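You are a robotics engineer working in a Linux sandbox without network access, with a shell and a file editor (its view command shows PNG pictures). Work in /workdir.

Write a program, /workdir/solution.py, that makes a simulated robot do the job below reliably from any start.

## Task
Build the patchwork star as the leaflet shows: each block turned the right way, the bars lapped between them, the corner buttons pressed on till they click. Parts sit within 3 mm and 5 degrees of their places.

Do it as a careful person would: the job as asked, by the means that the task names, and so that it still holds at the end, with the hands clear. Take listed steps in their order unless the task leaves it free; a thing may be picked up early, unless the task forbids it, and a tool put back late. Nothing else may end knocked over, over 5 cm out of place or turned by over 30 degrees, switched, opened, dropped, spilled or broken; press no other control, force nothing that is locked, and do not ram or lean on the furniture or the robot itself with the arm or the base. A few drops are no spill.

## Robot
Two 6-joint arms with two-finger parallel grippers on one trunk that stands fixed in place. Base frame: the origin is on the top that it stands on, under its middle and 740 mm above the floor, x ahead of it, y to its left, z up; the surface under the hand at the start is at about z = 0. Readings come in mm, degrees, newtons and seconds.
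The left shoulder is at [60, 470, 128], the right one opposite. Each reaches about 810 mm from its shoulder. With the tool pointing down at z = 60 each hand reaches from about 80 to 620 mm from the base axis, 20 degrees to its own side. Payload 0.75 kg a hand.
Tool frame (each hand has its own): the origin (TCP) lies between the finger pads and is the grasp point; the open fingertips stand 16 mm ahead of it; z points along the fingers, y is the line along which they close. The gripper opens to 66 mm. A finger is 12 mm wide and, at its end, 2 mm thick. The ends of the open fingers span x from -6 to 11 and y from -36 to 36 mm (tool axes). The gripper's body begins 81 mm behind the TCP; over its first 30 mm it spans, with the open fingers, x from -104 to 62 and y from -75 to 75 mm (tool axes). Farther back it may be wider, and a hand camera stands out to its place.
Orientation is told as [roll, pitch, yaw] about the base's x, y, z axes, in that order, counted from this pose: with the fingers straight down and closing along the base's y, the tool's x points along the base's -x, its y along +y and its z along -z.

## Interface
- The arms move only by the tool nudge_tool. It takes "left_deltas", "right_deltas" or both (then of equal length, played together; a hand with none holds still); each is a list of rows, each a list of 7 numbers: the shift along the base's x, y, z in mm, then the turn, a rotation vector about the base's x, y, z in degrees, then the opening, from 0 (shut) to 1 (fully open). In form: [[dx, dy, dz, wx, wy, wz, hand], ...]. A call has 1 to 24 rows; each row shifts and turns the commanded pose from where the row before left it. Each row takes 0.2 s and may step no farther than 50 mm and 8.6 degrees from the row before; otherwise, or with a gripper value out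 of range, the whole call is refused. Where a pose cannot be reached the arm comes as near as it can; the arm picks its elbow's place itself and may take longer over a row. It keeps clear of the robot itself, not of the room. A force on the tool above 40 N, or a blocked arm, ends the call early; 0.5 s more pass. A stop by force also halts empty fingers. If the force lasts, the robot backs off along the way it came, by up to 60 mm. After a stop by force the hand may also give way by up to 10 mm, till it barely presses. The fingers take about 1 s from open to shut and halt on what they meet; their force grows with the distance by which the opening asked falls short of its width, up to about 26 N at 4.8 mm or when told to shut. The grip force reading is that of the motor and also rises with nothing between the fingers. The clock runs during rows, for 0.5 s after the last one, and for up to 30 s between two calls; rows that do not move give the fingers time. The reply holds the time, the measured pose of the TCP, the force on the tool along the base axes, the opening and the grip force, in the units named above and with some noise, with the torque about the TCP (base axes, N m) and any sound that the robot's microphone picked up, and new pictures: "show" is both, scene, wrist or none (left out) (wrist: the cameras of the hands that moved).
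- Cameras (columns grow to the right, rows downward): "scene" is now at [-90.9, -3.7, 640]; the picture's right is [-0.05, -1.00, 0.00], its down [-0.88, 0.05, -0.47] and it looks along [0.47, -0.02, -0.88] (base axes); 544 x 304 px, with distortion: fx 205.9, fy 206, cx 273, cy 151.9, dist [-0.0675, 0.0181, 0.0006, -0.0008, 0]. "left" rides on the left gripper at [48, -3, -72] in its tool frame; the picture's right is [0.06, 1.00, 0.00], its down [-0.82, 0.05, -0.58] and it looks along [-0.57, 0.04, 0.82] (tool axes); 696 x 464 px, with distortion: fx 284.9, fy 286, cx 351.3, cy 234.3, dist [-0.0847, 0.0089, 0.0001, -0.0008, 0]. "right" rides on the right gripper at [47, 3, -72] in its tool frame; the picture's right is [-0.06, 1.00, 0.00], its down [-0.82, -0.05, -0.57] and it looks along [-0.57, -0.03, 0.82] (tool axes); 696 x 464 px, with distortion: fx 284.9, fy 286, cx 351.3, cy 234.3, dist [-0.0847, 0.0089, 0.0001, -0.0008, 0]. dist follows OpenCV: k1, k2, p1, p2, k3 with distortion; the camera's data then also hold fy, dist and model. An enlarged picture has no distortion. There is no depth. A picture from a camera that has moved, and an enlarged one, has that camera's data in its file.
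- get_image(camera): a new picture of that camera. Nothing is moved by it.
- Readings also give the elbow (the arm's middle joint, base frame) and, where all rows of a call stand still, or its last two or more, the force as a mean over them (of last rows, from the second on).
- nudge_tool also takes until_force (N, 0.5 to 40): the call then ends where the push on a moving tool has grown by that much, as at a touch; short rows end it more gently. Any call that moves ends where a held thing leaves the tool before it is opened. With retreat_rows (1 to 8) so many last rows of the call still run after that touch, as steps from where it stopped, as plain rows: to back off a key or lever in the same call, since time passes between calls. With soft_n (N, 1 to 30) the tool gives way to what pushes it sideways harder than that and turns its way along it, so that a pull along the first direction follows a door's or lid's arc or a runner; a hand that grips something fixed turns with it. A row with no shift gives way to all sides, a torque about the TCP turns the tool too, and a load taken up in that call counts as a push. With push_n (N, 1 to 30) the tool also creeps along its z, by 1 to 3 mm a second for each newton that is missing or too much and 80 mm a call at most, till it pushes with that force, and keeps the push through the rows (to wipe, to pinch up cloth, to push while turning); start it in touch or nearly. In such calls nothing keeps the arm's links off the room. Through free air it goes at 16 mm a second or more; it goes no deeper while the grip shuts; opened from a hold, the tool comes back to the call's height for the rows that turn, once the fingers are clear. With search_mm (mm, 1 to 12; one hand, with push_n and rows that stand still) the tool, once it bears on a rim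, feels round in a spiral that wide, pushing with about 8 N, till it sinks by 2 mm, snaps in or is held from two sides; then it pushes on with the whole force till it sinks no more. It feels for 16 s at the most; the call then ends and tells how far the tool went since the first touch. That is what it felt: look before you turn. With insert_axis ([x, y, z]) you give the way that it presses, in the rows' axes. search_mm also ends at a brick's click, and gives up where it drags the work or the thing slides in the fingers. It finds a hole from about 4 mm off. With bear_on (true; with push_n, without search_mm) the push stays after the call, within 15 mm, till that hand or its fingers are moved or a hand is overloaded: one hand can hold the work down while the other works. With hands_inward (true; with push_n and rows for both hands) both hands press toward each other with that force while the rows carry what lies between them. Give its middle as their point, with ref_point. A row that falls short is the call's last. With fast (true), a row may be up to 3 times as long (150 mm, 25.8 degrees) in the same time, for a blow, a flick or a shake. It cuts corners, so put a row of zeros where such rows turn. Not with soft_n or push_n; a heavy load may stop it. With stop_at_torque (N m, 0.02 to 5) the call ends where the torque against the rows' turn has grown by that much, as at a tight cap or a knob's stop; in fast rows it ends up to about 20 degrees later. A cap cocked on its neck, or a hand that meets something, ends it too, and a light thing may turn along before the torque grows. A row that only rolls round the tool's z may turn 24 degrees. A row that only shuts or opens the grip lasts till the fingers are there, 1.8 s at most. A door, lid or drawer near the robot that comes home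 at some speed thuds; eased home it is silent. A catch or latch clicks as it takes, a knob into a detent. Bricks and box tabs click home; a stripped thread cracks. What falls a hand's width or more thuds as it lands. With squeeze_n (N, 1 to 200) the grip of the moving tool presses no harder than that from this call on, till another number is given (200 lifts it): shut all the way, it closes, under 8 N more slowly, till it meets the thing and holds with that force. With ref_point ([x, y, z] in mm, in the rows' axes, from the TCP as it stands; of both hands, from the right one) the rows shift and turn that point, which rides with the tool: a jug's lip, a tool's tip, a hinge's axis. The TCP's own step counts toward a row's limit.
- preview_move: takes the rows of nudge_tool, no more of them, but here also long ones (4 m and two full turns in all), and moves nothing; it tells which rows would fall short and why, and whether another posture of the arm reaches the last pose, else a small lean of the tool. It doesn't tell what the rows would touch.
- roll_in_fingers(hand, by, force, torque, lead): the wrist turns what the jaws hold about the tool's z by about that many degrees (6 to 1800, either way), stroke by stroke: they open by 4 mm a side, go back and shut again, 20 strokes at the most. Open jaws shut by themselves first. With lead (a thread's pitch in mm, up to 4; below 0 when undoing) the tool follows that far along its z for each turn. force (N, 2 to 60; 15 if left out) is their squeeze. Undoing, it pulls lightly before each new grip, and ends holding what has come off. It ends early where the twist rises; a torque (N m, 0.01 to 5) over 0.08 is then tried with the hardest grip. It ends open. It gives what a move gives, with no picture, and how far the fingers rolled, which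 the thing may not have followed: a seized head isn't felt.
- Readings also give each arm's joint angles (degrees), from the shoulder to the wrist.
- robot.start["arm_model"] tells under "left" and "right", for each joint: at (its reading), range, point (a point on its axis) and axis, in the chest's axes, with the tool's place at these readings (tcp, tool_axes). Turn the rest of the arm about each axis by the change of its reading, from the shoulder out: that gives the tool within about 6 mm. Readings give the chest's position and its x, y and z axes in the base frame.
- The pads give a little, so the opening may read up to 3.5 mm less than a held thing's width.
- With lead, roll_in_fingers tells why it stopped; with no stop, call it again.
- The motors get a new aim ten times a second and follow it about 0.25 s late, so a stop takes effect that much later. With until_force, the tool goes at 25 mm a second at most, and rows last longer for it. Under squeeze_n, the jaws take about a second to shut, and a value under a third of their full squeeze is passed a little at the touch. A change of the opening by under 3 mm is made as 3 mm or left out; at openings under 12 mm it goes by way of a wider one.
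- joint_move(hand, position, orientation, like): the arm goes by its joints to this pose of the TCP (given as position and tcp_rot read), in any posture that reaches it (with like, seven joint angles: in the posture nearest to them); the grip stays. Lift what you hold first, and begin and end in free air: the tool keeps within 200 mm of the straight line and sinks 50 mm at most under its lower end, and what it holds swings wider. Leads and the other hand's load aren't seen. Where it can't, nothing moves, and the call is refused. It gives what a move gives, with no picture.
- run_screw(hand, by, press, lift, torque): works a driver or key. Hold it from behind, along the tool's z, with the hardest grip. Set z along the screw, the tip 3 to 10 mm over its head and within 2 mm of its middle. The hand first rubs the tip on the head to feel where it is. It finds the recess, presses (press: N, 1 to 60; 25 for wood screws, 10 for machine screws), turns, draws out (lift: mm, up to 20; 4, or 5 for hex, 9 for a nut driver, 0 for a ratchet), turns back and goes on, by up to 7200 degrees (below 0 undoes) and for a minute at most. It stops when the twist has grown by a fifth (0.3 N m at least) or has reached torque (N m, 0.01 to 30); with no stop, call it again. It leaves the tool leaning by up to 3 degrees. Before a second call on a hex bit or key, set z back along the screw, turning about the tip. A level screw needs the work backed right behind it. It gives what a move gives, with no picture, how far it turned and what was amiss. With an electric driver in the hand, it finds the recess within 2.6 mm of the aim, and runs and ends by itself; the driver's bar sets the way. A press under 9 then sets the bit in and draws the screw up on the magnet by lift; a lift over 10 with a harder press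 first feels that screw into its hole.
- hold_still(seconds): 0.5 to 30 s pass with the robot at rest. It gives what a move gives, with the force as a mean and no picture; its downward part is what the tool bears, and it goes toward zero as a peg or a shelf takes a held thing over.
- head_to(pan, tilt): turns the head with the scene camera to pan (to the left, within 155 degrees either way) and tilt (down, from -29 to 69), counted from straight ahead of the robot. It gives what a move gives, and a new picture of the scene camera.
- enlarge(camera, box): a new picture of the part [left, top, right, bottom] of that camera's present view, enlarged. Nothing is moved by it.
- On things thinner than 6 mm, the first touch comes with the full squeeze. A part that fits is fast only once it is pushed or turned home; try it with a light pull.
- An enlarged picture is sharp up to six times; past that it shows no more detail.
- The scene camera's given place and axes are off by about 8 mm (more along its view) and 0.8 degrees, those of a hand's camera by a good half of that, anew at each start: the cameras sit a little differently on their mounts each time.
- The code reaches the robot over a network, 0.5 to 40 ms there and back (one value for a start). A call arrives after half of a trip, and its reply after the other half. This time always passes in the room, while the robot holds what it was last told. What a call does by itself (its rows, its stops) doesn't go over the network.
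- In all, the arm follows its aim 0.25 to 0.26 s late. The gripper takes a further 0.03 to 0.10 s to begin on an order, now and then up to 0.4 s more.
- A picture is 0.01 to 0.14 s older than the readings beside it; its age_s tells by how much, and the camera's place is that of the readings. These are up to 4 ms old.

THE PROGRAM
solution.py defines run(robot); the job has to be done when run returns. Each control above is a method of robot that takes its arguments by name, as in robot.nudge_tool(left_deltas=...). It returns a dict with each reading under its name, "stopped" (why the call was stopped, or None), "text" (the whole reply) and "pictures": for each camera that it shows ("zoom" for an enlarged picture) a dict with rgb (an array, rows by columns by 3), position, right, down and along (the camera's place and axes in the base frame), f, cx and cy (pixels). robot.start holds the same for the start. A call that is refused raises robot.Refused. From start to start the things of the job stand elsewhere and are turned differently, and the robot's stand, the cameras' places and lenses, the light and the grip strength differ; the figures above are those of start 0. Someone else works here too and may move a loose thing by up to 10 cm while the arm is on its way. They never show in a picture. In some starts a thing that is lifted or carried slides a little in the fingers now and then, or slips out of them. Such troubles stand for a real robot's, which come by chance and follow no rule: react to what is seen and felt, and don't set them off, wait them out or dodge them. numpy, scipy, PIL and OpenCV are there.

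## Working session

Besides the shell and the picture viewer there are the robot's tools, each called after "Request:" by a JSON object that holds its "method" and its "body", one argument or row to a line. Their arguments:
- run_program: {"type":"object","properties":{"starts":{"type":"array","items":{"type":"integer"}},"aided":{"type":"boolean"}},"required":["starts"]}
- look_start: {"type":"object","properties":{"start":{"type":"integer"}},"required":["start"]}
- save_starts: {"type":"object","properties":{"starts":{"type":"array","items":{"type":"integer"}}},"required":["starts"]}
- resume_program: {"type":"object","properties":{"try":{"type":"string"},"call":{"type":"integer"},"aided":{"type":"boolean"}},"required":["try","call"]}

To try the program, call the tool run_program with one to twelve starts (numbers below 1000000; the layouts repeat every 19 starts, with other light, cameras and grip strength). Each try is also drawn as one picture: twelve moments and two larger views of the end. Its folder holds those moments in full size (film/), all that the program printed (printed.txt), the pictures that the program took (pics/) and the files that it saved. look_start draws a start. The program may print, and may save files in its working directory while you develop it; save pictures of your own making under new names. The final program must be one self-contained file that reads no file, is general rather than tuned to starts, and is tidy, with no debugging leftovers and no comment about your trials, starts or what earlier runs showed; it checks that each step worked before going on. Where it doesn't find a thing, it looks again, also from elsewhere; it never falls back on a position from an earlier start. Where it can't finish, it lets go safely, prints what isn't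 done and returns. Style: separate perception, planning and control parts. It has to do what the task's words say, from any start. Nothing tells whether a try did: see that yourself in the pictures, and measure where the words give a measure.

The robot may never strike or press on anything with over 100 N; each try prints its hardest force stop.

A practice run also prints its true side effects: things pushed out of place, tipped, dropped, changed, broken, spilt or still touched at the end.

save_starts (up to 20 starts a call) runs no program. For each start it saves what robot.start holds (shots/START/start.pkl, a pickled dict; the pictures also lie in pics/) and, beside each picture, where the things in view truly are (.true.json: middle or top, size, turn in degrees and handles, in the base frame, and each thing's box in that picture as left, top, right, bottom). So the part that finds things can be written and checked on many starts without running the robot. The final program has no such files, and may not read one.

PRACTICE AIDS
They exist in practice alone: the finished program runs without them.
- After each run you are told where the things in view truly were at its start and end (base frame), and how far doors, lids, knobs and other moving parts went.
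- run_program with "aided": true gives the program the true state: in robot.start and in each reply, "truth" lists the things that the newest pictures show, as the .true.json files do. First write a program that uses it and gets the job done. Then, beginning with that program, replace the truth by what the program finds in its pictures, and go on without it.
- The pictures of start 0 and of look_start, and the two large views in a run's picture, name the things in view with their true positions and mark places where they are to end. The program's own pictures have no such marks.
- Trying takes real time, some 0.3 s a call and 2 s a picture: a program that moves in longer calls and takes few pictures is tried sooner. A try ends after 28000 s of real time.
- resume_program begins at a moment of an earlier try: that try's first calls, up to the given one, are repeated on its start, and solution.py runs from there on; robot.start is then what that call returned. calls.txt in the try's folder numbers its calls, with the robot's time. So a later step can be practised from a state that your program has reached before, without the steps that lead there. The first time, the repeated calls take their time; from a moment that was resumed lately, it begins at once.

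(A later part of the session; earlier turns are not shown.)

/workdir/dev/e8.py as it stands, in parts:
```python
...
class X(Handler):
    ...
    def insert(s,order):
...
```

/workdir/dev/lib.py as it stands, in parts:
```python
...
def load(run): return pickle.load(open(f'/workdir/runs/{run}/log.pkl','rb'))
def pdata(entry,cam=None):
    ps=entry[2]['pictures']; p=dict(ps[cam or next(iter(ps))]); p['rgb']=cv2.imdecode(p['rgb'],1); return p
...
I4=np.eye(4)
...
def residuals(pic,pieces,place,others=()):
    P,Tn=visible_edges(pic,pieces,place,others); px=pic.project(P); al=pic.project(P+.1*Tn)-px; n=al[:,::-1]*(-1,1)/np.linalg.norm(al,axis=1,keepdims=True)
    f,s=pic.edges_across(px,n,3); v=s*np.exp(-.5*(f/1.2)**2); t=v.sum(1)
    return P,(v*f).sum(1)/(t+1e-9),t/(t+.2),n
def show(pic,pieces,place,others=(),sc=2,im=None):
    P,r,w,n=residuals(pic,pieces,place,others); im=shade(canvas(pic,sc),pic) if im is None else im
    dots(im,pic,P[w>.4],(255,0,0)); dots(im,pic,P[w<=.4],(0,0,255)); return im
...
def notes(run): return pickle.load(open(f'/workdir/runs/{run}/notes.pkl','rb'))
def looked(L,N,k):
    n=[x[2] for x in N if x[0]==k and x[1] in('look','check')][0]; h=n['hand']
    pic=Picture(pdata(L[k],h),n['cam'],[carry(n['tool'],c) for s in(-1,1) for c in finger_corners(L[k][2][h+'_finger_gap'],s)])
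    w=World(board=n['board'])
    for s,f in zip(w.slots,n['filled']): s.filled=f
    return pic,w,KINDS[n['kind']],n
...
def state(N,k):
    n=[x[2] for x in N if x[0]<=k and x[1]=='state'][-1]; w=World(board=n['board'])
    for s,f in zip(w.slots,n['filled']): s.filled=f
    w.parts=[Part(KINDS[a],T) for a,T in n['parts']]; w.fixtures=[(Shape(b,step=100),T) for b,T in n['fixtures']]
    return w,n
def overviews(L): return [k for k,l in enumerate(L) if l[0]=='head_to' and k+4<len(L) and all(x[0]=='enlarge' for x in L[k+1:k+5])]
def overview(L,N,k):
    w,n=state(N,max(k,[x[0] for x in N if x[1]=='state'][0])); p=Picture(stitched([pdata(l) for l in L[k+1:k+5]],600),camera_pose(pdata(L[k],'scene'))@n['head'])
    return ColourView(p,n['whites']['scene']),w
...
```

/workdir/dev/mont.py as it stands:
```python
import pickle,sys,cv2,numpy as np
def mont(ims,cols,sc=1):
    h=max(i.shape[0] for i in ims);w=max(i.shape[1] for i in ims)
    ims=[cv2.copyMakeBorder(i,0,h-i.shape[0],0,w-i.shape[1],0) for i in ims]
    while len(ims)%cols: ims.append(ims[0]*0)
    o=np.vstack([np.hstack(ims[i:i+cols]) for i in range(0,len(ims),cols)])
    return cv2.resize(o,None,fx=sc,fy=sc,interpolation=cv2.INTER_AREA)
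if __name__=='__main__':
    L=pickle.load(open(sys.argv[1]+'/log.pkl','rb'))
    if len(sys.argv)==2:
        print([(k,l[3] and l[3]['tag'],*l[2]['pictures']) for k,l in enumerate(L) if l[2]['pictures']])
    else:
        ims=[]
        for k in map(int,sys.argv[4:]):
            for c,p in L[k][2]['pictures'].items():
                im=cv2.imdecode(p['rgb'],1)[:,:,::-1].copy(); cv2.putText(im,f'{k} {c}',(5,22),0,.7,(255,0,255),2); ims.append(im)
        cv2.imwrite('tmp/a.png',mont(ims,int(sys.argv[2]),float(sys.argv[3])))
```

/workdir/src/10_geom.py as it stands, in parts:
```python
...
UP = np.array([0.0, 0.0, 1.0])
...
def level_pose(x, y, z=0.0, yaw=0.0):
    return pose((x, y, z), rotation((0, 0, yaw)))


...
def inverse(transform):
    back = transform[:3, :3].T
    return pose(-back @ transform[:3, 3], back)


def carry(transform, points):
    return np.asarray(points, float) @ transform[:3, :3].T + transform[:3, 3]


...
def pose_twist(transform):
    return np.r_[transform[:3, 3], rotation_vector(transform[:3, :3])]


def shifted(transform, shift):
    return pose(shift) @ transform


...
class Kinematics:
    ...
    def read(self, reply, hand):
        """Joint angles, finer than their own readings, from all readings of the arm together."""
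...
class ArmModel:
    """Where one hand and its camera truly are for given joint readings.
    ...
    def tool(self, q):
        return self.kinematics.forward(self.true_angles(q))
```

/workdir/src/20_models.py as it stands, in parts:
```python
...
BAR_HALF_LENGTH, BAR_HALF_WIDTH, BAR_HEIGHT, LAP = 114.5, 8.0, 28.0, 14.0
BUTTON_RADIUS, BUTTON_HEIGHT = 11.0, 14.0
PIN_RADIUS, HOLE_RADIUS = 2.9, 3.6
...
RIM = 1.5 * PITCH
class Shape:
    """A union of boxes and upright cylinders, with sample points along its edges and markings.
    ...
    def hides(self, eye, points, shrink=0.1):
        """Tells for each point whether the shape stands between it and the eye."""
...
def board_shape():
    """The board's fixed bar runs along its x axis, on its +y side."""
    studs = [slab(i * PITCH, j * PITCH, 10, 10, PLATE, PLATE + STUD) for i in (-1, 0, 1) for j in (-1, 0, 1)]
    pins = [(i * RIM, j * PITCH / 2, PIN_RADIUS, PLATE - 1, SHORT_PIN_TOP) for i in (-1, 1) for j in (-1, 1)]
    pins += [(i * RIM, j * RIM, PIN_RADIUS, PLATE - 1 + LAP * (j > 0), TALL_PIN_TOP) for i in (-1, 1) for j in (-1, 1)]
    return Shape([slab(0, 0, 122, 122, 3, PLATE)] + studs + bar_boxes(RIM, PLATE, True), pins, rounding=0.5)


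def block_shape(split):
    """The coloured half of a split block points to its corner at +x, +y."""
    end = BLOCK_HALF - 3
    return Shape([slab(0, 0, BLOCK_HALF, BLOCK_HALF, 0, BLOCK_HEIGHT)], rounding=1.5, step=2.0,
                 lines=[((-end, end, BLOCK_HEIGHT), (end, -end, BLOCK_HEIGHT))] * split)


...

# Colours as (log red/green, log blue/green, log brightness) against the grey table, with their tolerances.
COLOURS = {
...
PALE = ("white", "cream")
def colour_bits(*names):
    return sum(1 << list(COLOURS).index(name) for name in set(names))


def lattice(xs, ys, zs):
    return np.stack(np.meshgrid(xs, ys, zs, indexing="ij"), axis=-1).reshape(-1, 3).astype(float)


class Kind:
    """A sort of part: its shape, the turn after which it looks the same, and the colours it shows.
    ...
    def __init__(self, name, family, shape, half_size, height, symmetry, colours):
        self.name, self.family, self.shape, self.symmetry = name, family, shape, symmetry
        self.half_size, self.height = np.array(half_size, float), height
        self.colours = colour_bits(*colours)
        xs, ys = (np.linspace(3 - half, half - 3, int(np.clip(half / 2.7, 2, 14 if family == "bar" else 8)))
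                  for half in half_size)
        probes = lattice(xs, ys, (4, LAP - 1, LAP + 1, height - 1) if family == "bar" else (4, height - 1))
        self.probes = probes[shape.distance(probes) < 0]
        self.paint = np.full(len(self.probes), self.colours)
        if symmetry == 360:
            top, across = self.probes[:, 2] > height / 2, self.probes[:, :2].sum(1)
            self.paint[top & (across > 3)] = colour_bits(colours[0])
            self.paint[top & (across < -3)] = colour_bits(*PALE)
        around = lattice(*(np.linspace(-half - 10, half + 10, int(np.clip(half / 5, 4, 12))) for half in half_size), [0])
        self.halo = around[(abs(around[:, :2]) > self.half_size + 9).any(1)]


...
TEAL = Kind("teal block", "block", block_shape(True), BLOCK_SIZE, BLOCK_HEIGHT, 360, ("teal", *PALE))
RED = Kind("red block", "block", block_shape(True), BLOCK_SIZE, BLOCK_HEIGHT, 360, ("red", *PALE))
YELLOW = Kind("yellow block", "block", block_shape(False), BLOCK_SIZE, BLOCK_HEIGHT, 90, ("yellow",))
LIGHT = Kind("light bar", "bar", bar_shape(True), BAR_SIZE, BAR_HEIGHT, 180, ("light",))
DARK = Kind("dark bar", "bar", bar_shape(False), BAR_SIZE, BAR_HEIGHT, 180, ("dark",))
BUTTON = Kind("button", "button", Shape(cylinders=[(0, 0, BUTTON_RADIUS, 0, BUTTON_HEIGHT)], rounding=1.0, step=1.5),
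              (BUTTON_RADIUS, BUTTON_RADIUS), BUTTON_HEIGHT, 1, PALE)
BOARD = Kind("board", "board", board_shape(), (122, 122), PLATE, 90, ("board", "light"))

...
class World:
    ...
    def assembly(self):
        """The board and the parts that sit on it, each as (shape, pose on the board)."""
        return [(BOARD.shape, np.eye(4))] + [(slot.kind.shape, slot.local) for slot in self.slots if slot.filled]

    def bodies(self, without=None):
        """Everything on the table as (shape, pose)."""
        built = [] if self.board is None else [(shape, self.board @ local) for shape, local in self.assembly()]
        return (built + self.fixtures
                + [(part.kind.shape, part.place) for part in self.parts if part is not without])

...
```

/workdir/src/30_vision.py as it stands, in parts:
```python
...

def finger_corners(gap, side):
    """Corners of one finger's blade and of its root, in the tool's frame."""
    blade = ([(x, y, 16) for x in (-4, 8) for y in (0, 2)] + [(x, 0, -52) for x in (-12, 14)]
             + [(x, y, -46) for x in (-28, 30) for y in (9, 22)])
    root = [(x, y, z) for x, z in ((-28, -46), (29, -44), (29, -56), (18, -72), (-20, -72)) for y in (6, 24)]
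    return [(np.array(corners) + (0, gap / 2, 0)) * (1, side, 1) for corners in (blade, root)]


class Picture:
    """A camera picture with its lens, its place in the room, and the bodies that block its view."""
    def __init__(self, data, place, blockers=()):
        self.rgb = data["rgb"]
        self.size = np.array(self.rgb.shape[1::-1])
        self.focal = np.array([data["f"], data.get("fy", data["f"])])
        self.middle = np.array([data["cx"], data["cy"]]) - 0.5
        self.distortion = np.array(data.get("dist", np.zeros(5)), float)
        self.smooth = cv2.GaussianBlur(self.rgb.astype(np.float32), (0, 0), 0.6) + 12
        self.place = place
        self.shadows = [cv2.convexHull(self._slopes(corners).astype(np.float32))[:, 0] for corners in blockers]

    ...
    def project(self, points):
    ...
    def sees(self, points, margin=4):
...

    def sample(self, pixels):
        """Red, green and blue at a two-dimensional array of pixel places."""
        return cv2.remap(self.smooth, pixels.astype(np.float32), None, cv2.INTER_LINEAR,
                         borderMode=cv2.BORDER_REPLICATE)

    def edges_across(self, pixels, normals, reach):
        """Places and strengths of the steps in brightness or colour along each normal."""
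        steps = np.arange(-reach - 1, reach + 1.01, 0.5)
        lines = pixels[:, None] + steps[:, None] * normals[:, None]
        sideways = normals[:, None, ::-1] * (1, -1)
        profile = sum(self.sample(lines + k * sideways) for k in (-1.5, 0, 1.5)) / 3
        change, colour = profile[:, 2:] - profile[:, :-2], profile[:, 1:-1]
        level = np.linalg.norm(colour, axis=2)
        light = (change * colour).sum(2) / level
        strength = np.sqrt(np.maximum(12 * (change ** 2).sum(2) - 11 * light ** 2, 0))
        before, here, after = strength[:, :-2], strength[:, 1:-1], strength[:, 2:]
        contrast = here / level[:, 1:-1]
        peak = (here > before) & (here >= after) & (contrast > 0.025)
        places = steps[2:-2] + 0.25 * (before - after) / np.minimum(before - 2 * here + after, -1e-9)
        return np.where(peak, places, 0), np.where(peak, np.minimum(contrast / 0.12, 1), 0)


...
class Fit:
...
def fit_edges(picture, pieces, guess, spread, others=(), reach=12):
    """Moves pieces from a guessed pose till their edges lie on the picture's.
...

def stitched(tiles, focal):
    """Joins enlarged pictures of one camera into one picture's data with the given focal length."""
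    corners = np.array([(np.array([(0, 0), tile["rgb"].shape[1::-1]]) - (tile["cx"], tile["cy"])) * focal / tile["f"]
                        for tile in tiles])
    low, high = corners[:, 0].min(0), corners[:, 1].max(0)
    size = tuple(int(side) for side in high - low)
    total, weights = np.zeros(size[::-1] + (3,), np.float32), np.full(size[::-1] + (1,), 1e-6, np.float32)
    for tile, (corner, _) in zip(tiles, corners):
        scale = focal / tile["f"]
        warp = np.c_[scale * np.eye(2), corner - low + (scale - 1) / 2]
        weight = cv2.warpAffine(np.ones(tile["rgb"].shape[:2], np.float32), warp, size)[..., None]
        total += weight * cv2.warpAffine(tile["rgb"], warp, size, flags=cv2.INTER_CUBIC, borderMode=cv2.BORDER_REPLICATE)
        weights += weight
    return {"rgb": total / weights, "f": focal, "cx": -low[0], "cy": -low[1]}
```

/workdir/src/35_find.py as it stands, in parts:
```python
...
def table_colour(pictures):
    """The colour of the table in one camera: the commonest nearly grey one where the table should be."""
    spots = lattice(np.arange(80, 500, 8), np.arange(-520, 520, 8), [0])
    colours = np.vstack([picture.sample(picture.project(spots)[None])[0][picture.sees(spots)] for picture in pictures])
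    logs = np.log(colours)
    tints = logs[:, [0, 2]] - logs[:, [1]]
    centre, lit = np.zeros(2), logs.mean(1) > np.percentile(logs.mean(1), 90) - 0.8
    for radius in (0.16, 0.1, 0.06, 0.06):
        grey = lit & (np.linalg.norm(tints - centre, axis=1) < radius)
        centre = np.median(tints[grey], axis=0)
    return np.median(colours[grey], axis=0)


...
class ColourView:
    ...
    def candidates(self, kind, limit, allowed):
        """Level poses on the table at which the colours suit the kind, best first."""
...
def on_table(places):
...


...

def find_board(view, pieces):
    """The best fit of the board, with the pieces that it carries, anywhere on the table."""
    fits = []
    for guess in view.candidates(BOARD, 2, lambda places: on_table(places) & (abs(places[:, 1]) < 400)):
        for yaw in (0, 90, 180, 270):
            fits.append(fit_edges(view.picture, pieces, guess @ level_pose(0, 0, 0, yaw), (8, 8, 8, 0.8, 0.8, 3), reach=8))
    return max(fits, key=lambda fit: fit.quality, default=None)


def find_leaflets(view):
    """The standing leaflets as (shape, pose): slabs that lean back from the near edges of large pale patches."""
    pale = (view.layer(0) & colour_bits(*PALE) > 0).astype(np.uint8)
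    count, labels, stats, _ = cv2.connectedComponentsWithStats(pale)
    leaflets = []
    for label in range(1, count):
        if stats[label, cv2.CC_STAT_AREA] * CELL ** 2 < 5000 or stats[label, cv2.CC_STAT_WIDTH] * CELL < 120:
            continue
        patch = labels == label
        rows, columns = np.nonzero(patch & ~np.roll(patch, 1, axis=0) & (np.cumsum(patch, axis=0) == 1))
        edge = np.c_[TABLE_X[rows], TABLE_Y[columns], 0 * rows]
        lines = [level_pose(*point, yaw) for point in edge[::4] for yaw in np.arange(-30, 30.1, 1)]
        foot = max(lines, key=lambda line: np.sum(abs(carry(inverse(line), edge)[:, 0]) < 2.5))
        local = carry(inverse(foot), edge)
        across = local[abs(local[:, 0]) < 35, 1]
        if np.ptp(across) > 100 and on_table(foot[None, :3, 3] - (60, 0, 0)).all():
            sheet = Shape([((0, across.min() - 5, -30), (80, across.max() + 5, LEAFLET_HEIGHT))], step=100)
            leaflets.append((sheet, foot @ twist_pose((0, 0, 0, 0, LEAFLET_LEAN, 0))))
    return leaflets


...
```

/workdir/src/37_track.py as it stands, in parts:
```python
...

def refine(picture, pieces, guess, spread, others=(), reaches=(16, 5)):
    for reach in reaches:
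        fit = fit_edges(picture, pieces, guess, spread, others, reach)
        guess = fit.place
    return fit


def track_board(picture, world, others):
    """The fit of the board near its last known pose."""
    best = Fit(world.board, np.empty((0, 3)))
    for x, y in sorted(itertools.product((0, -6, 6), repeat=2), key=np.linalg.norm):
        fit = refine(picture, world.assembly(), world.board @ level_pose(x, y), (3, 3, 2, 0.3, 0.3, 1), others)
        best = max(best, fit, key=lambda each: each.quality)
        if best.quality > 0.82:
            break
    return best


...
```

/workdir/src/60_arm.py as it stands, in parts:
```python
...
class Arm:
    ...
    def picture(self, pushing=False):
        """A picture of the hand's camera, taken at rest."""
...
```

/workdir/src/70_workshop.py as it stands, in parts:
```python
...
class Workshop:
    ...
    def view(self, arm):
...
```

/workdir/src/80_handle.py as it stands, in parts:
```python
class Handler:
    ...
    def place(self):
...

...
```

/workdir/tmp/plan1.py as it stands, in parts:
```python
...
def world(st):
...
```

```bash
cd /workdir && python3 - <<'E'
p='src/30_vision.py'; s=open(p).read()
s=s.replace('''        self.smooth = cv2.GaussianBlur(self.rgb.astype(np.float32), (0, 0), 0.6) + 12
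''','''        self.smooth = cv2.GaussianBlur(self.rgb.astype(np.float32), (0, 0), 0.6) + 12
        self.light = cv2.GaussianBlur((np.maximum(self.rgb, 0).astype(np.float32) / 255) ** GAMMA, (0, 0), 0.6) + 0.012
''')
s=s.replace('''    def sample(self, pixels):
        """Red, green and blue at a two-dimensional array of pixel places."""
        return cv2.remap(self.smooth, pixels.astype(np.float32), None, cv2.INTER_LINEAR,
                         borderMode=cv2.BORDER_REPLICATE)

''','')
s=s.replace("sum(self.sample(lines + k * sideways)","sum(sample(self.light, lines + k * sideways)")
s=s.replace("contrast = here / level[:, 1:-1]","contrast = here / level[:, 1:-1] / GAMMA")
s=s.replace('''

def finger_corners''','''
GAMMA = 2.2


def sample(image, pixels):
    """Red, green and blue at a two-dimensional array of pixel places."""
    return cv2.remap(image, pixels.astype(np.float32), None, cv2.INTER_LINEAR, borderMode=cv2.BORDER_REPLICATE)


def finger_corners''',1)
open(p,'w').write(s)
p='src/35_find.py'; s=open(p).read()
s=s.replace("picture.sample(picture.project(spots)[None])[0][picture.sees(spots)] for picture in pictures])","sample(picture.smooth, picture.project(spots)[None])[0][picture.sees(spots)]\n                         for picture in pictures])")
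open(p,'w').write(s)
E
cat > tmp/an19.py <<'E'
import sys; sys.path.insert(0,'dev')
from lib import *
run='012_start1'; L=load(run); N=notes(run)
pic,w,kind,n=looked(L,N,380); b=refine(pic,w.assembly(),w.board,(3,3,2,.3,.3,1),[(kind.shape,n['place'])],(4,))
im=show(pic,w.assembly(),b.place,[(kind.shape,n['place'])],4)
cv2.imwrite('tmp/a.png',im[100:1250,:1500])
E
python3 tmp/an19.py
```

```text
(no output)
```

View /workdir/tmp/a.png

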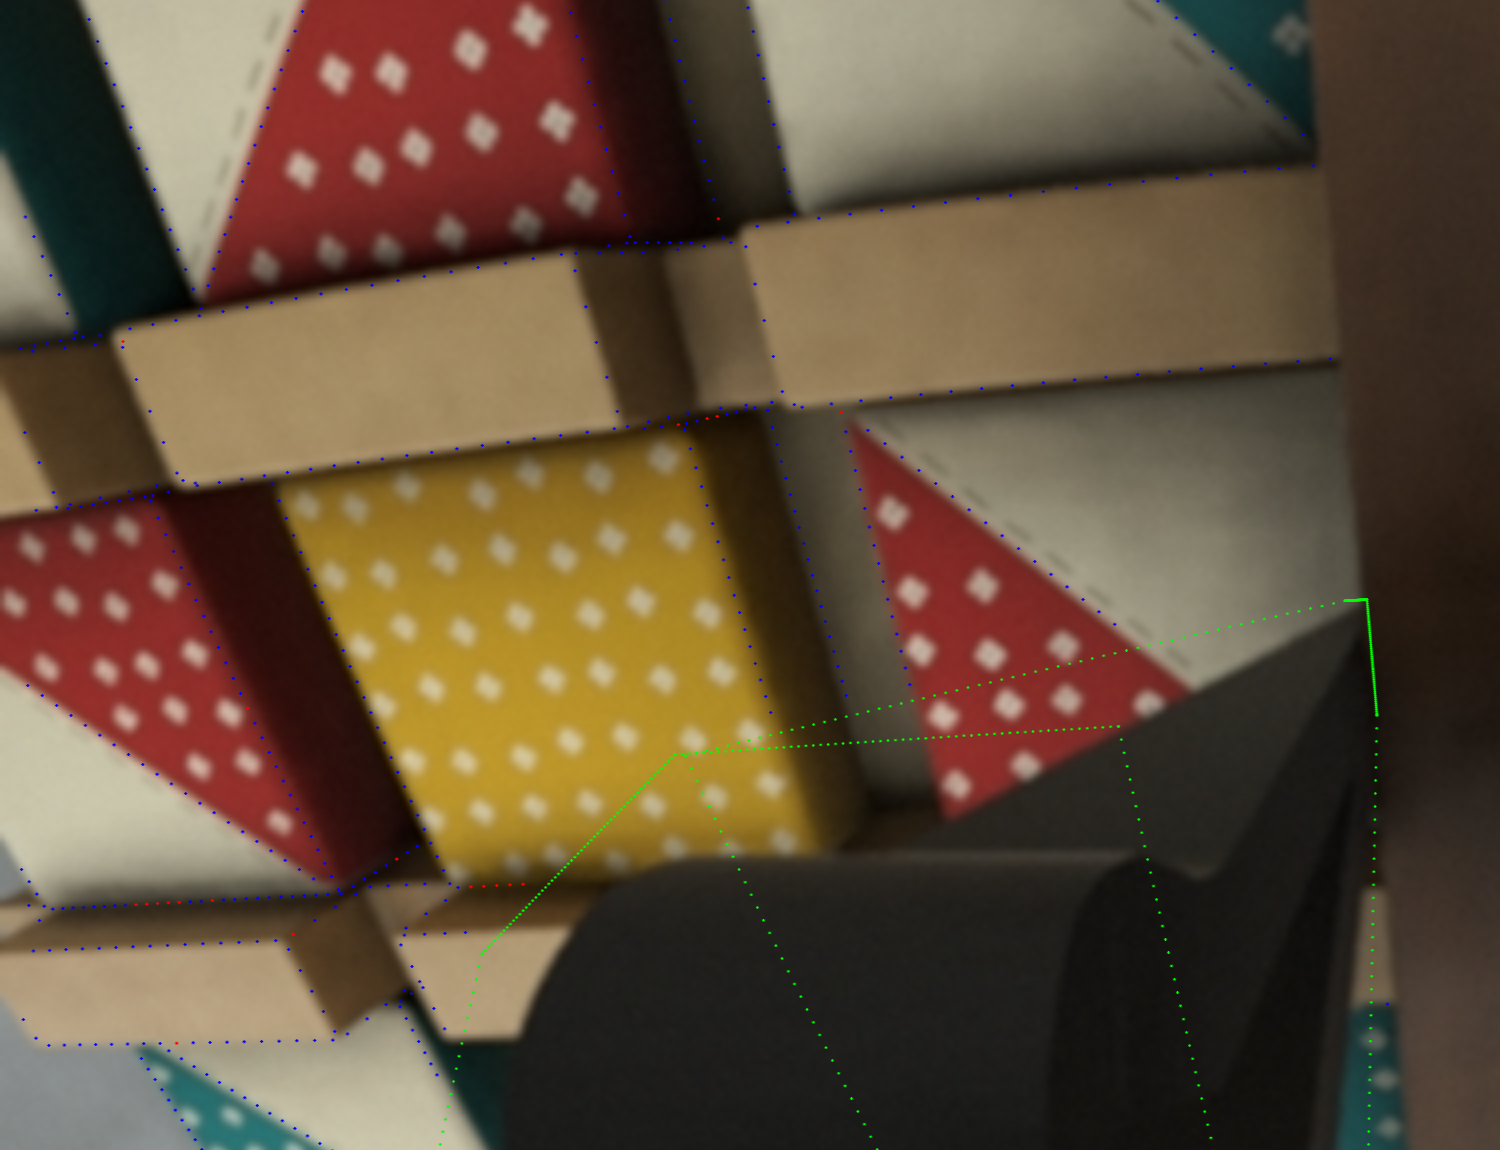

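```bash
cd /workdir && cat > tmp/an20.py <<'E'
import sys; sys.path.insert(0,'dev')
from lib import *
VB=[];VL=[];VH=[]
for run in ('012_start0','012_start1','012_start5','012_start12'):
  L=load(run); N=notes(run)
  VB+=[looked(L,N,k) for k,what,n in N if what=='check' and 'block' in n['kind']]
  VL+=[looked(L,N,k) for k,what,n in N if what=='check' and 'bar' in n['kind']]
for r0 in (0,.5,1):
    BOARD.shape.rounding=r0; R=[]
    for pic,w,kind,n in VB:
        if sum(n['filled'])>2: continue
        o=[(kind.shape,n['place'])]+w.bodies()[1:]; b=refine(pic,w.assembly()[:1],w.board,(3,3,2,.3,.3,1),o,(4,)); P,r,t,_=residuals(pic,w.assembly()[:1],b.place,o); R.append([np.sqrt(np.average(r**2,weights=t)),b.quality])
    print('board',r0,np.mean(R,0))
BOARD.shape.rounding=.5
def run(V,sp):
    R=[]
    for pic,w,kind,n in V:
        b=refine(pic,w.assembly()[:1],w.board,(3,3,2,.3,.3,1),[(kind.shape,n['place'])]+w.bodies()[1:],(4,)); seat=b.place@inverse(w.board)@n['seat']
        f=refine(pic,[(kind.shape,I4)],seat,sp,w.bodies(),(4,3)); P,r,t,_=residuals(pic,[(kind.shape,I4)],f.place,w.bodies())
        d=pose_twist(inverse(seat)@f.place); cam=carry(inverse(seat),pic.place[:3,3]); u=cam[:2]/np.linalg.norm(cam[:2])
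        R.append([d[:2]@u,d[2],np.hypot(d[3],d[4]),np.sqrt(np.average(r**2,weights=t)),f.quality])
    return np.mean(R,0),np.std(R,0)
for r0 in (1,1.5,2,2.5,3):
    for k in (TEAL,RED,YELLOW): k.shape.rounding=r0
    print('block',r0,*run(VB,(1,1,3,.2,.2,1)))
for r0 in (0,.4,.8,1.2):
    for k in (LIGHT,DARK): k.shape.rounding=r0
    print('bar',r0,*run(VL,(1,1,3,.2,2,1)))
# buttons in hover pictures
run_='012_start1'; L=load(run_); N=notes(run_); ims=[]
for pic,w,kind,n in [looked(L,N,k) for k,what,n in N if what in('check','look')]:
    for p in state(N,60)[0].parts:
        if p.kind is BUTTON and pic.sees(p.place[None,:3,3],45)[0]: ims.append((np.linalg.norm(p.place[:3,3]-pic.place[:3,3]),pic,p))
ims.sort(key=lambda t:t[0]); out=[]
for d,pic,p in ims[:16:2]:
    f=refine(pic,[(BUTTON.shape,I4)],p.place,(4,4,.5,.1,.1,.01),(),(12,4)); u=pic.project(carry(f.place,[[0,0,7]]))[0].astype(int)
    im=show(pic,[(BUTTON.shape,I4)],f.place,(),5); out.append(im[5*max(0,u[1]-38):5*(u[1]+38),5*max(0,u[0]-38):5*(u[0]+38)]); print(round(d),f.quality,f.place[2,3])
cv2.imwrite('tmp/a.png',mont(out,4))
E
python3 tmp/an20.py
```

```text
board 0 [0.43 0.97]
board 0.5 [0.37 0.98]
board 1 [0.36 0.97]
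block 1 [-0.17 -1.49  0.05  0.35  0.98] [0.24 0.26 0.03 0.13 0.01]
block 1.5 [-0.14 -1.01  0.07  0.36  0.98] [0.24 0.27 0.07 0.13 0.02]
block 2 [-0.09 -0.43  0.08  0.37  0.98] [0.34 0.74 0.1  0.13 0.04]
block 2.5 [-0.03  0.1   0.12  0.41  0.97] [0.4  0.93 0.13 0.15 0.04]
block 3 [-0.09  0.32  0.1   0.44  0.96] [0.31 0.38 0.11 0.18 0.05]
bar 0 [-0.2  -0.88  0.38  0.4   0.98] [0.35 0.49 0.27 0.02 0.01]
bar 0.4 [-0.18 -0.72  0.44  0.38  0.98] [0.37 0.57 0.29 0.03 0.  ]
bar 0.8 [-0.16 -0.59  0.49  0.36  0.98] [0.38 0.62 0.32 0.04 0.01]
bar 1.2 [-0.15 -0.46  0.53  0.36  0.98] [0.41 0.72 0.36 0.05 0.01]
164 0.7804878048780488 0.4289841014212954
182 0.654320987654321 0.32350292617081733
188 0.6666666666666666 0.1896962480880398
193 0.6419753086419753 0.3869440646845738
200 0.7037037037037037 0.35316641944592575
201 0.8414634146341463 0.6063455086011931
206 0.7368421052631579 0.3780648514420284
212 0.7926829268292683 0.366463390089655
```

View /workdir/tmp/a.png

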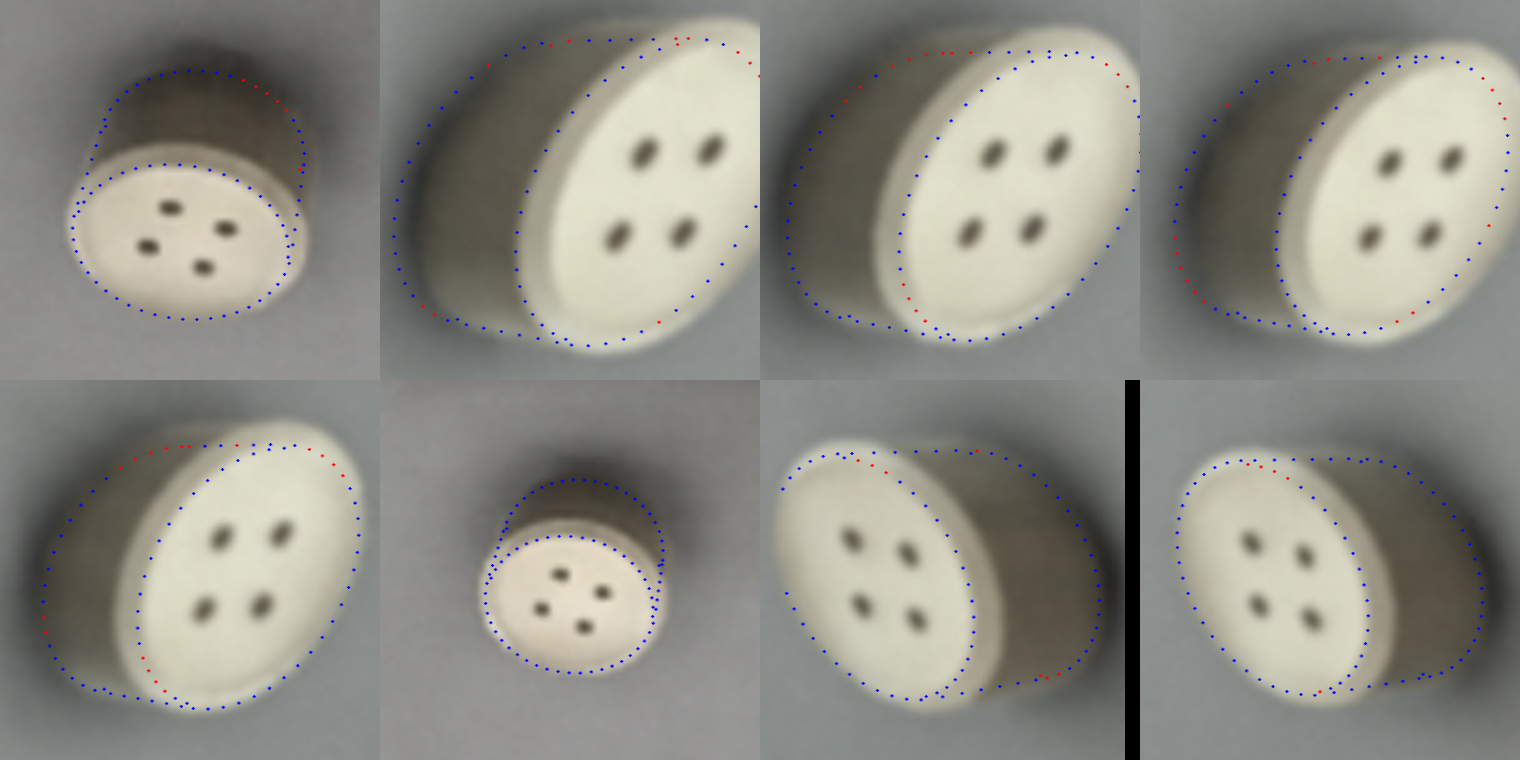

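```bash
cd /workdir && cat > tmp/an21.py <<'E'
import sys; sys.path.insert(0,'dev')
from lib import *
V=[]
for run in ('012_start0','012_start1','012_start5','012_start12'):
  L=load(run); N=notes(run); ims=[]
  for pic,w,kind,n in [looked(L,N,k) for k,what,n in N if what in('check','look') and k<300]:
    for p in state(N,60)[0].parts:
        if p.kind is BUTTON and pic.sees(carry(p.place,BUTTON.shape.points),12).all() and not any(s.hides(carry(inverse(T),pic.place[:3,3]),carry(inverse(T)@p.place,BUTTON.shape.points)).any() for s,T in w.bodies()+[(kind.shape,n['place'])]):
            ims.append((np.linalg.norm(p.place[:3,3]-pic.place[:3,3]),pic,shifted(p.place,n['board'][2,3]*UP)))
  ims.sort(key=lambda t:t[0]); V+=ims[:8:2]
print([round(v[0]) for v in V])
def mk(R,H1,R2,H): return Shape(cylinders=[(0,0,R,0,H1)],rings=[(0,0,R2,H)],step=1.5)
P0=[refine(pic,[(mk(12,12.5,10.5,14),I4)],T,(4,4,.05,.05,.05,.01),(),(10,4)).place for d,pic,T in V]
def cost(p):
    sh=mk(*p); c=[]
    for (d,pic,_),T in zip(V,P0):
        f=fit_edges(pic,[(sh,I4)],T,(4,4,.05,.05,.05,.01),(),3); P,r,t,_=residuals(pic,[(sh,I4)],f.place); c.append(np.mean(t*np.exp(-.5*(r/.7)**2)))
    return np.mean(c)
p=[12,12.5,10.5,14]
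for it in range(2):
  for i in range(4):
    o=[(cost(p[:i]+[p[i]+d]+p[i+1:]),p[i]+d) for d in (-1,-.5,-.25,0,.25,.5,1)]; p[i]=max(o)[1]
    if it: print(i,[(v,round(float(c),3)) for c,v in o])
print(p); sh=mk(*p); out=[]
for (d,pic,_),T in list(zip(V,P0))[::2]:
    f=refine(pic,[(sh,I4)],T,(4,4,.05,.1,.1,.01),(),(4,)); u=pic.project(carry(f.place,[[0,0,7]]))[0].astype(int)
    im=show(pic,[(sh,I4)],f.place,(),4); out.append(im[4*max(0,u[1]-40):4*(u[1]+40),4*max(0,u[0]-40):4*(u[0]+40)])
cv2.imwrite('tmp/a.png',mont(out,4))
E
python3 tmp/an21.py
```

```text
[178, 229, 243, 245, 164, 188, 193, 200, 158, 175, 192, 214, 189, 223, 232]
0 [(11, 0.464), (11.5, 0.503), (11.75, 0.57), (12, 0.594), (12.25, 0.513), (12.5, 0.401), (13, 0.357)]
1 [(11.5, 0.553), (12.0, 0.578), (12.25, 0.589), (12.5, 0.594), (12.75, 0.579), (13.0, 0.553), (13.5, 0.489)]
2 [(9.5, 0.469), (10.0, 0.518), (10.25, 0.565), (10.5, 0.594), (10.75, 0.59), (11.0, 0.564), (11.5, 0.524)]
3 [(13, 0.513), (13.5, 0.57), (13.75, 0.589), (14, 0.594), (14.25, 0.581), (14.5, 0.562), (15, 0.509)]
[12, 12.5, 10.5, 14]
```

View /workdir/tmp/a.png

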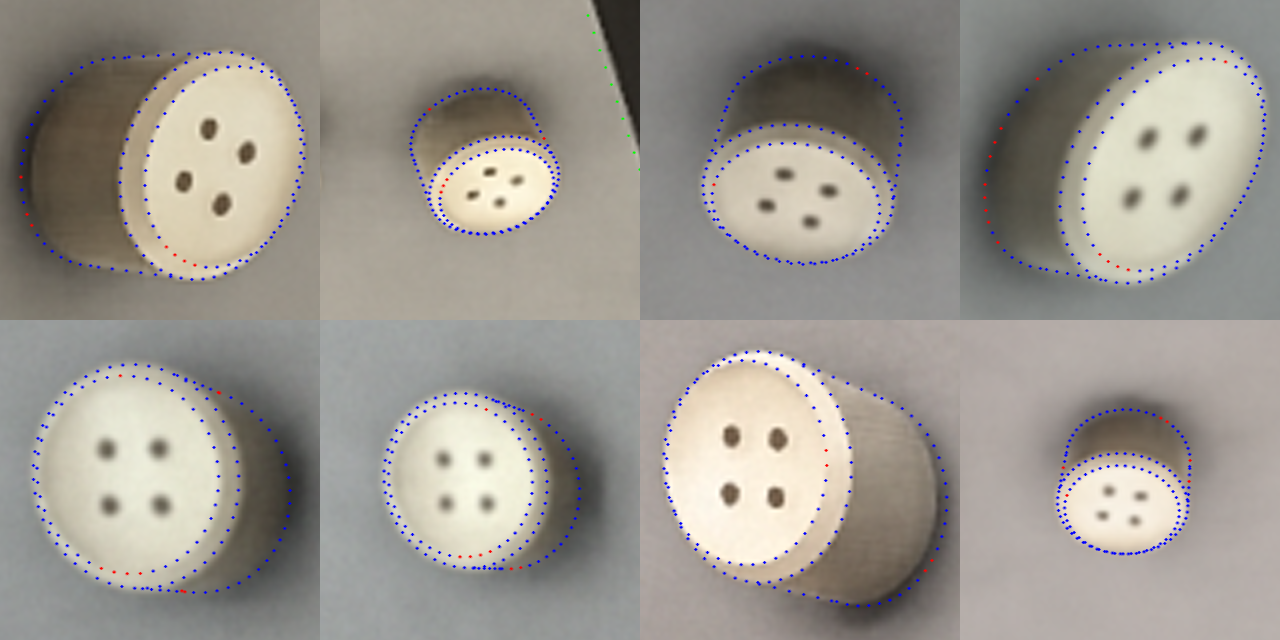

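```bash
cd /workdir && python3 - <<'E'
p='src/20_models.py'; s=open(p).read()
s=s.replace("BUTTON_RADIUS, BUTTON_HEIGHT = 11.0, 14.0","BUTTON_RADIUS, BUTTON_HEIGHT, CHAMFER = 12.0, 14.0, 1.5")
s=s.replace('''BUTTON = Kind("button", "button", Shape(cylinders=[(0, 0, BUTTON_RADIUS, 0, BUTTON_HEIGHT)], rounding=1.0, step=1.5),
              (BUTTON_RADIUS, BUTTON_RADIUS), BUTTON_HEIGHT, 1, PALE)''','''BUTTON = Kind("button", "button", button_shape(), (BUTTON_RADIUS, BUTTON_RADIUS), BUTTON_HEIGHT, 1, PALE)''')
s=s.replace('''# Colours as (log''','''def button_shape():
    return Shape(cylinders=[(0, 0, BUTTON_RADIUS, 0.5, BUTTON_HEIGHT - CHAMFER)],
                 rings=[(0, 0, BUTTON_RADIUS - CHAMFER, BUTTON_HEIGHT)], step=1.5)


# Colours as (log''')
s=s.replace("rounding=1.5, step=2.0","rounding=2.2, step=2.0").replace("pins, rounding=0.5)","pins, rounding=0.7)")
s=s.replace("(4, height - 1))\n        self.probes","(4, height - 2))\n        self.probes")
s=s.replace('''        around = lattice(''','''        if family == "board":
            self.paint[(abs(self.probes[:, :2]) < RIM).all(1)] = ~colour_bits("grey", "black")
        around = lattice(''')
s=s.replace('''90, ("board", "light"))''','''90, ("board", "light", "dark"))''')
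open(p,'w').write(s)
p='src/35_find.py'; s=open(p).read()
old=s[s.index('def find_board'):s.index('def find_leaflets')]
s=s.replace(old,'''def board_guesses(view, last_pose):
    if last_pose is not None:
        yield last_pose
    for guess in view.candidates(BOARD, 3, lambda places: on_table(places) & (abs(places[:, 1]) < 400)):
        yield from (guess @ level_pose(0, 0, 0, yaw) for yaw in (0, 90, 180, 270))


def find_board(view, world):
    """The best fit of the board, with the parts that it carries, anywhere on the table."""
    best = Fit(np.eye(4), np.empty((0, 3)))
    for guess in board_guesses(view, world.board):
        fit = refine(view.picture, world.assembly(), guess, (8, 8, 8, 0.8, 0.8, 3), reaches=(12, 5))
        best = max(best, fit, key=lambda each: each.quality)
        if best.quality > 0.93:
            break
    return best


''')
open(p,'w').write(s)
p='src/37_track.py'; s=open(p).read()
old=s[s.index('def refine'):s.index('def track_board')]
open(p,'w').write(s.replace(old,''))
p='src/30_vision.py'; s=open(p).read()
open(p,'w').write(s.replace('def stitched',old+'def stitched'))
E
cat > tmp/an22.py <<'E'
import sys; sys.path.insert(0,'dev')
from lib import *
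for run,lo,hi in (('012_start1',349,400),('012_start5',389,420),('012_start5',426,460)):
  L=load(run); N=notes(run); print(run); ref=None
  for k in range(lo,hi):
    if not L[k][2]['pictures']: continue
    h=next(iter(L[k][2]['pictures'])); gap=L[k][2][h+'_finger_gap']
    if gap>20: continue
    w,n=state(N,k); m=ArmModel(L[0][2],h); m.errors=n['errors'][h]; T=m.tool(m.kinematics.read(L[k][2],h))
    pic=Picture(pdata(L[k],h),T@m.mount,[carry(T,c) for s in(-1,1) for c in finger_corners(gap,s)])
    g=[x[2] for x in N if x[1]=='look' and x[0]>=k][0]; G=inverse(g['tool'])@g['place']
    if g['hand']!=h: continue
    f=refine(pic,[(DARK.shape,I4)],T@G,(3,3,3,.2,3,3),(),(14,4,3)); H=inverse(T)@f.place
    ref=H if ref is None else ref
    print(k,round(f.quality,2),pose_twist(inverse(ref)@H),L[k][2][h+'_force'][2])
E
python3 tmp/an22.py; sed -n 1,40p tmp/det2.py
```

```text
012_start1
355 1.0 [0. 0. 0. 0. 0. 0.] -1.1
358 1.0 [-0.22  0.   -0.23  0.   -0.34  0.08] -1.1
361 0.99 [-0.   -0.03 -0.33  0.   -0.29  0.11] -0.7
364 1.0 [ 0.07 -0.05 -0.29  0.    0.04  0.24] 6.9
367 0.98 [-0.41 -0.06 -0.38 -0.   -0.03  0.32] -1.2
370 1.0 [-0.09 -0.05 -0.29  0.01  0.54  0.33] 10.2
372 0.98 [-0.33 -0.07 -0.2  -0.    0.58  0.39] -1.0
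375 0.99 [ 0.58 -0.06 -0.35 -0.01  1.24  0.45] 9.9
377 1.0 [-0.37 -0.09 -0.08 -0.01  1.06  0.46] -0.1
380 1.0 [-0.42 -0.08 -0.25 -0.02  1.37  0.54] 5.4
383 1.0 [ 0.   -0.09 -0.36 -0.02  1.4   0.54] -0.3
386 1.0 [-0.02 -0.08 -0.37 -0.02  1.97  0.49] 10.6
388 0.99 [-0.36 -0.11 -0.14 -0.03  2.11  0.53] -0.9
391 1.0 [-0.29 -0.1  -0.21 -0.03  2.4   0.51] 11.1
393 1.0 [-0.75 -0.12  0.04 -0.02  2.46  0.54] -1.2
396 1.0 [-0.57 -0.1   0.13 -0.02  2.81  0.52] 8.0
399 1.0 [-0.75 -0.12 -0.06 -0.02  2.66  0.54] -0.3
012_start5
395 1.0 [0. 0. 0. 0. 0. 0.] -0.4
398 1.0 [-0.8   0.    0.06 -0.01 -0.34  0.02] -1.2
403 1.0 [-0.55  0.02 -0.1  -0.01 -0.34  0.03] -1.7
406 0.99 [-1.    0.06  0.11 -0.01  0.86  0.08] 9.4
408 1.0 [-1.75  0.08  0.23 -0.02  2.8   0.11] -0.3
411 1.0 [-1.85  0.08  0.14 -0.02  3.09  0.08] 0.6
415 0.97 [-2.41  0.09 -0.06 -0.02  2.83  0.11] 0.5
417 0.99 [-0.8   0.1  -0.08 -0.02  3.34  0.12] 7.9
419 0.97 [-1.74  0.09 -0.12 -0.02  3.01  0.1 ] 5.6
012_start5
449 1.0 [0. 0. 0. 0. 0. 0.] -1.1
451 0.92 [-6.04 -0.12 -0.15  0.01 -0.01  0.03] -0.6
454 0.99 [-0.68 -0.11 -0.38  0.01 -0.08  0.06] -1.5
457 1.0 [-0.81 -0.14 -0.7  -0.   -0.79  0.06] 12.3
459 0.98 [-0.51 -0.14 -0.56  0.01 -1.05  0.04] 0.0
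import sys; sys.path.insert(0,'dev'); from lib import *
ims=[]
for st in [int(a) for a in sys.argv[1:]]:
    L,p=scene(f'010_start{st}'); tr=L[0][2]['truth']; white=table_colour([p]); t0=time.time(); W=World()
    f=find_board(ColourView(p,white),W.assembly()); W.board=truth_pose(tr[0]); p.place=W.board@inverse(f.place)@p.place
    v=ColourView(p,white); W.fixtures=find_leaflets(v); t1=time.time(); parts=find_parts(v,[s.kind for s in W.slots],W.bodies())
    im=np.clip(p.rgb[:,:,::-1],0,255).astype(np.uint8).copy(); err=[]
    for x in parts: dots(im,p,visible_edges(p,[(x.kind.shape,I4)],x.place,[])[0],(255,0,0),.8)
    for sh,T in W.fixtures:
        for y in (sh.low[1],sh.high[1]): dots(im,p,carry(T,np.linspace((0,y,0),(0,y,300),60)),(255,0,255),1.5)
        dots(im,p,carry(T,np.linspace((0,sh.low[1],0),(0,sh.high[1],0),60)),(255,0,255),1.5)
    for t in tr[1:]:
        x=min(parts,key=lambda x:np.linalg.norm(x.place[:2,3]-t['centre'][:2])); err.append((np.linalg.norm(x.place[:2,3]-t['centre'][:2]),abs(wrap(yaw_of(x.place)-t['yaw']+90*(x.kind.family=='block'),x.kind.symmetry))))
    print(st,round(f.quality,2),len(parts),len(W.fixtures),np.max(err,0),[int(100*fit_part(v,x.kind,x.place,W.bodies())[1]) for x in parts],round(t1-t0,1),round(time.time()-t1,1)); ims.append(im)
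cv2.imwrite('tmp/a.png',mont(ims,3,.62))
```

```bash
cd /workdir && sed -i 's/find_board(ColourView(p,white),W.assembly())/find_board(ColourView(p,white),W)/' tmp/det2.py && (python3 tmp/det2.py 0 1 5 10 11 12 > tmp/o1.txt 2>&1 & python3 tmp/det2.py 13 14 15 16 17 18 > tmp/o2.txt 2>&1; wait; cat tmp/o1.txt tmp/o2.txt | cut -c1-150)
cat > tmp/an23.py <<'E'
import sys; sys.path.insert(0,'dev')
from lib import *
for run in ('012_start0','012_start1','012_start5','012_start12'):
    L=load(run); N=notes(run); k=overviews(L)[-1 if run!='012_start12' else -3]; v,w=overview(L,N,k); b=w.board; w.board=None; t=time.time()
    f=find_board(v,w); print(run,sum(s.filled for s in w.slots),round(f.quality,2),pose_twist(inverse(b)@f.place),round(time.time()-t,1))
E
python3 tmp/an23.py
```

```text
0 0.99 20 2 [2.51 1.82] [100, 99, 98, 97, 98, 97, 96, 96, 95, 95, 94, 90, 87, 87, 88, 86, 93, 93, 92, 91] 1.5 2.6
1 1.0 20 2 [2.02 1.17] [100, 98, 98, 98, 98, 98, 98, 98, 97, 97, 96, 97, 96, 95, 89, 85, 95, 95, 95, 93] 1.5 3.2
5 0.99 20 4 [4.49 2.05] [98, 98, 98, 99, 97, 97, 96, 93, 95, 94, 94, 93, 89, 86, 85, 85, 96, 96, 95, 92] 1.8 3.6
10 0.98 20 2 [2.58 1.58] [100, 98, 99, 98, 97, 97, 95, 96, 95, 94, 94, 92, 93, 92, 84, 78, 91, 93, 92, 90] 1.2 2.7
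11 0.99 20 2 [2.52 1.06] [100, 99, 98, 99, 98, 97, 97, 97, 97, 96, 95, 96, 96, 91, 86, 80, 95, 93, 92, 91] 1.9 3.3
12 1.0 20 2 [2.12 0.84] [99, 99, 98, 98, 98, 98, 96, 95, 96, 95, 94, 92, 88, 88, 86, 78, 95, 93, 92, 90] 1.2 3.6
13 1.0 20 2 [4.27 1.38] [99, 99, 98, 96, 95, 96, 98, 96, 96, 96, 95, 95, 93, 92, 89, 86, 93, 94, 93, 93] 2.1 3.0
14 0.97 20 2 [2.86 0.87] [99, 98, 98, 97, 98, 97, 97, 98, 98, 95, 97, 94, 94, 91, 85, 86, 95, 94, 93, 92] 2.1 2.7
15 1.0 20 2 [1.92 0.98] [98, 97, 97, 97, 97, 97, 95, 96, 95, 96, 92, 91, 93, 89, 87, 87, 92, 90, 89, 88] 1.3 2.7
16 0.99 19 2 [4.15 0.68] [98, 98, 98, 98, 96, 97, 97, 95, 93, 93, 87, 87, 87, 86, 84, 96, 95, 90, 90] 2.4 3.0
17 0.99 20 2 [2.05 1.65] [99, 99, 99, 98, 98, 98, 98, 95, 96, 96, 96, 95, 94, 91, 91, 90, 94, 93, 93, 92] 2.4 3.4
18 1.0 18 2 [39.17  1.58] [98, 98, 97, 96, 96, 94, 95, 93, 93, 90, 92, 90, 88, 78, 91, 88, 87, 87] 1.6 2.4
012_start0 3 0.98 [ 0.54  0.56 -0.34 -0.01  0.01  0.04] 0.6
012_start1 12 0.9 [ 0.15 -0.37  0.33  0.13  0.23 -0.02] 2.4
012_start5 13 0.91 [  3.97 -51.     0.88  -0.09  -0.39  17.25] 2.5
012_start12 2 0.98 [-0.3  -0.3   0.06  0.01 -0.06 -0.06] 0.4
```

```bash
cd /workdir && sed -i 's/mont(ims,3,.62)/mont(ims,1,.9)/' tmp/det2.py && python3 tmp/det2.py 5 18 >/dev/null
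```

```text
(no output)
```

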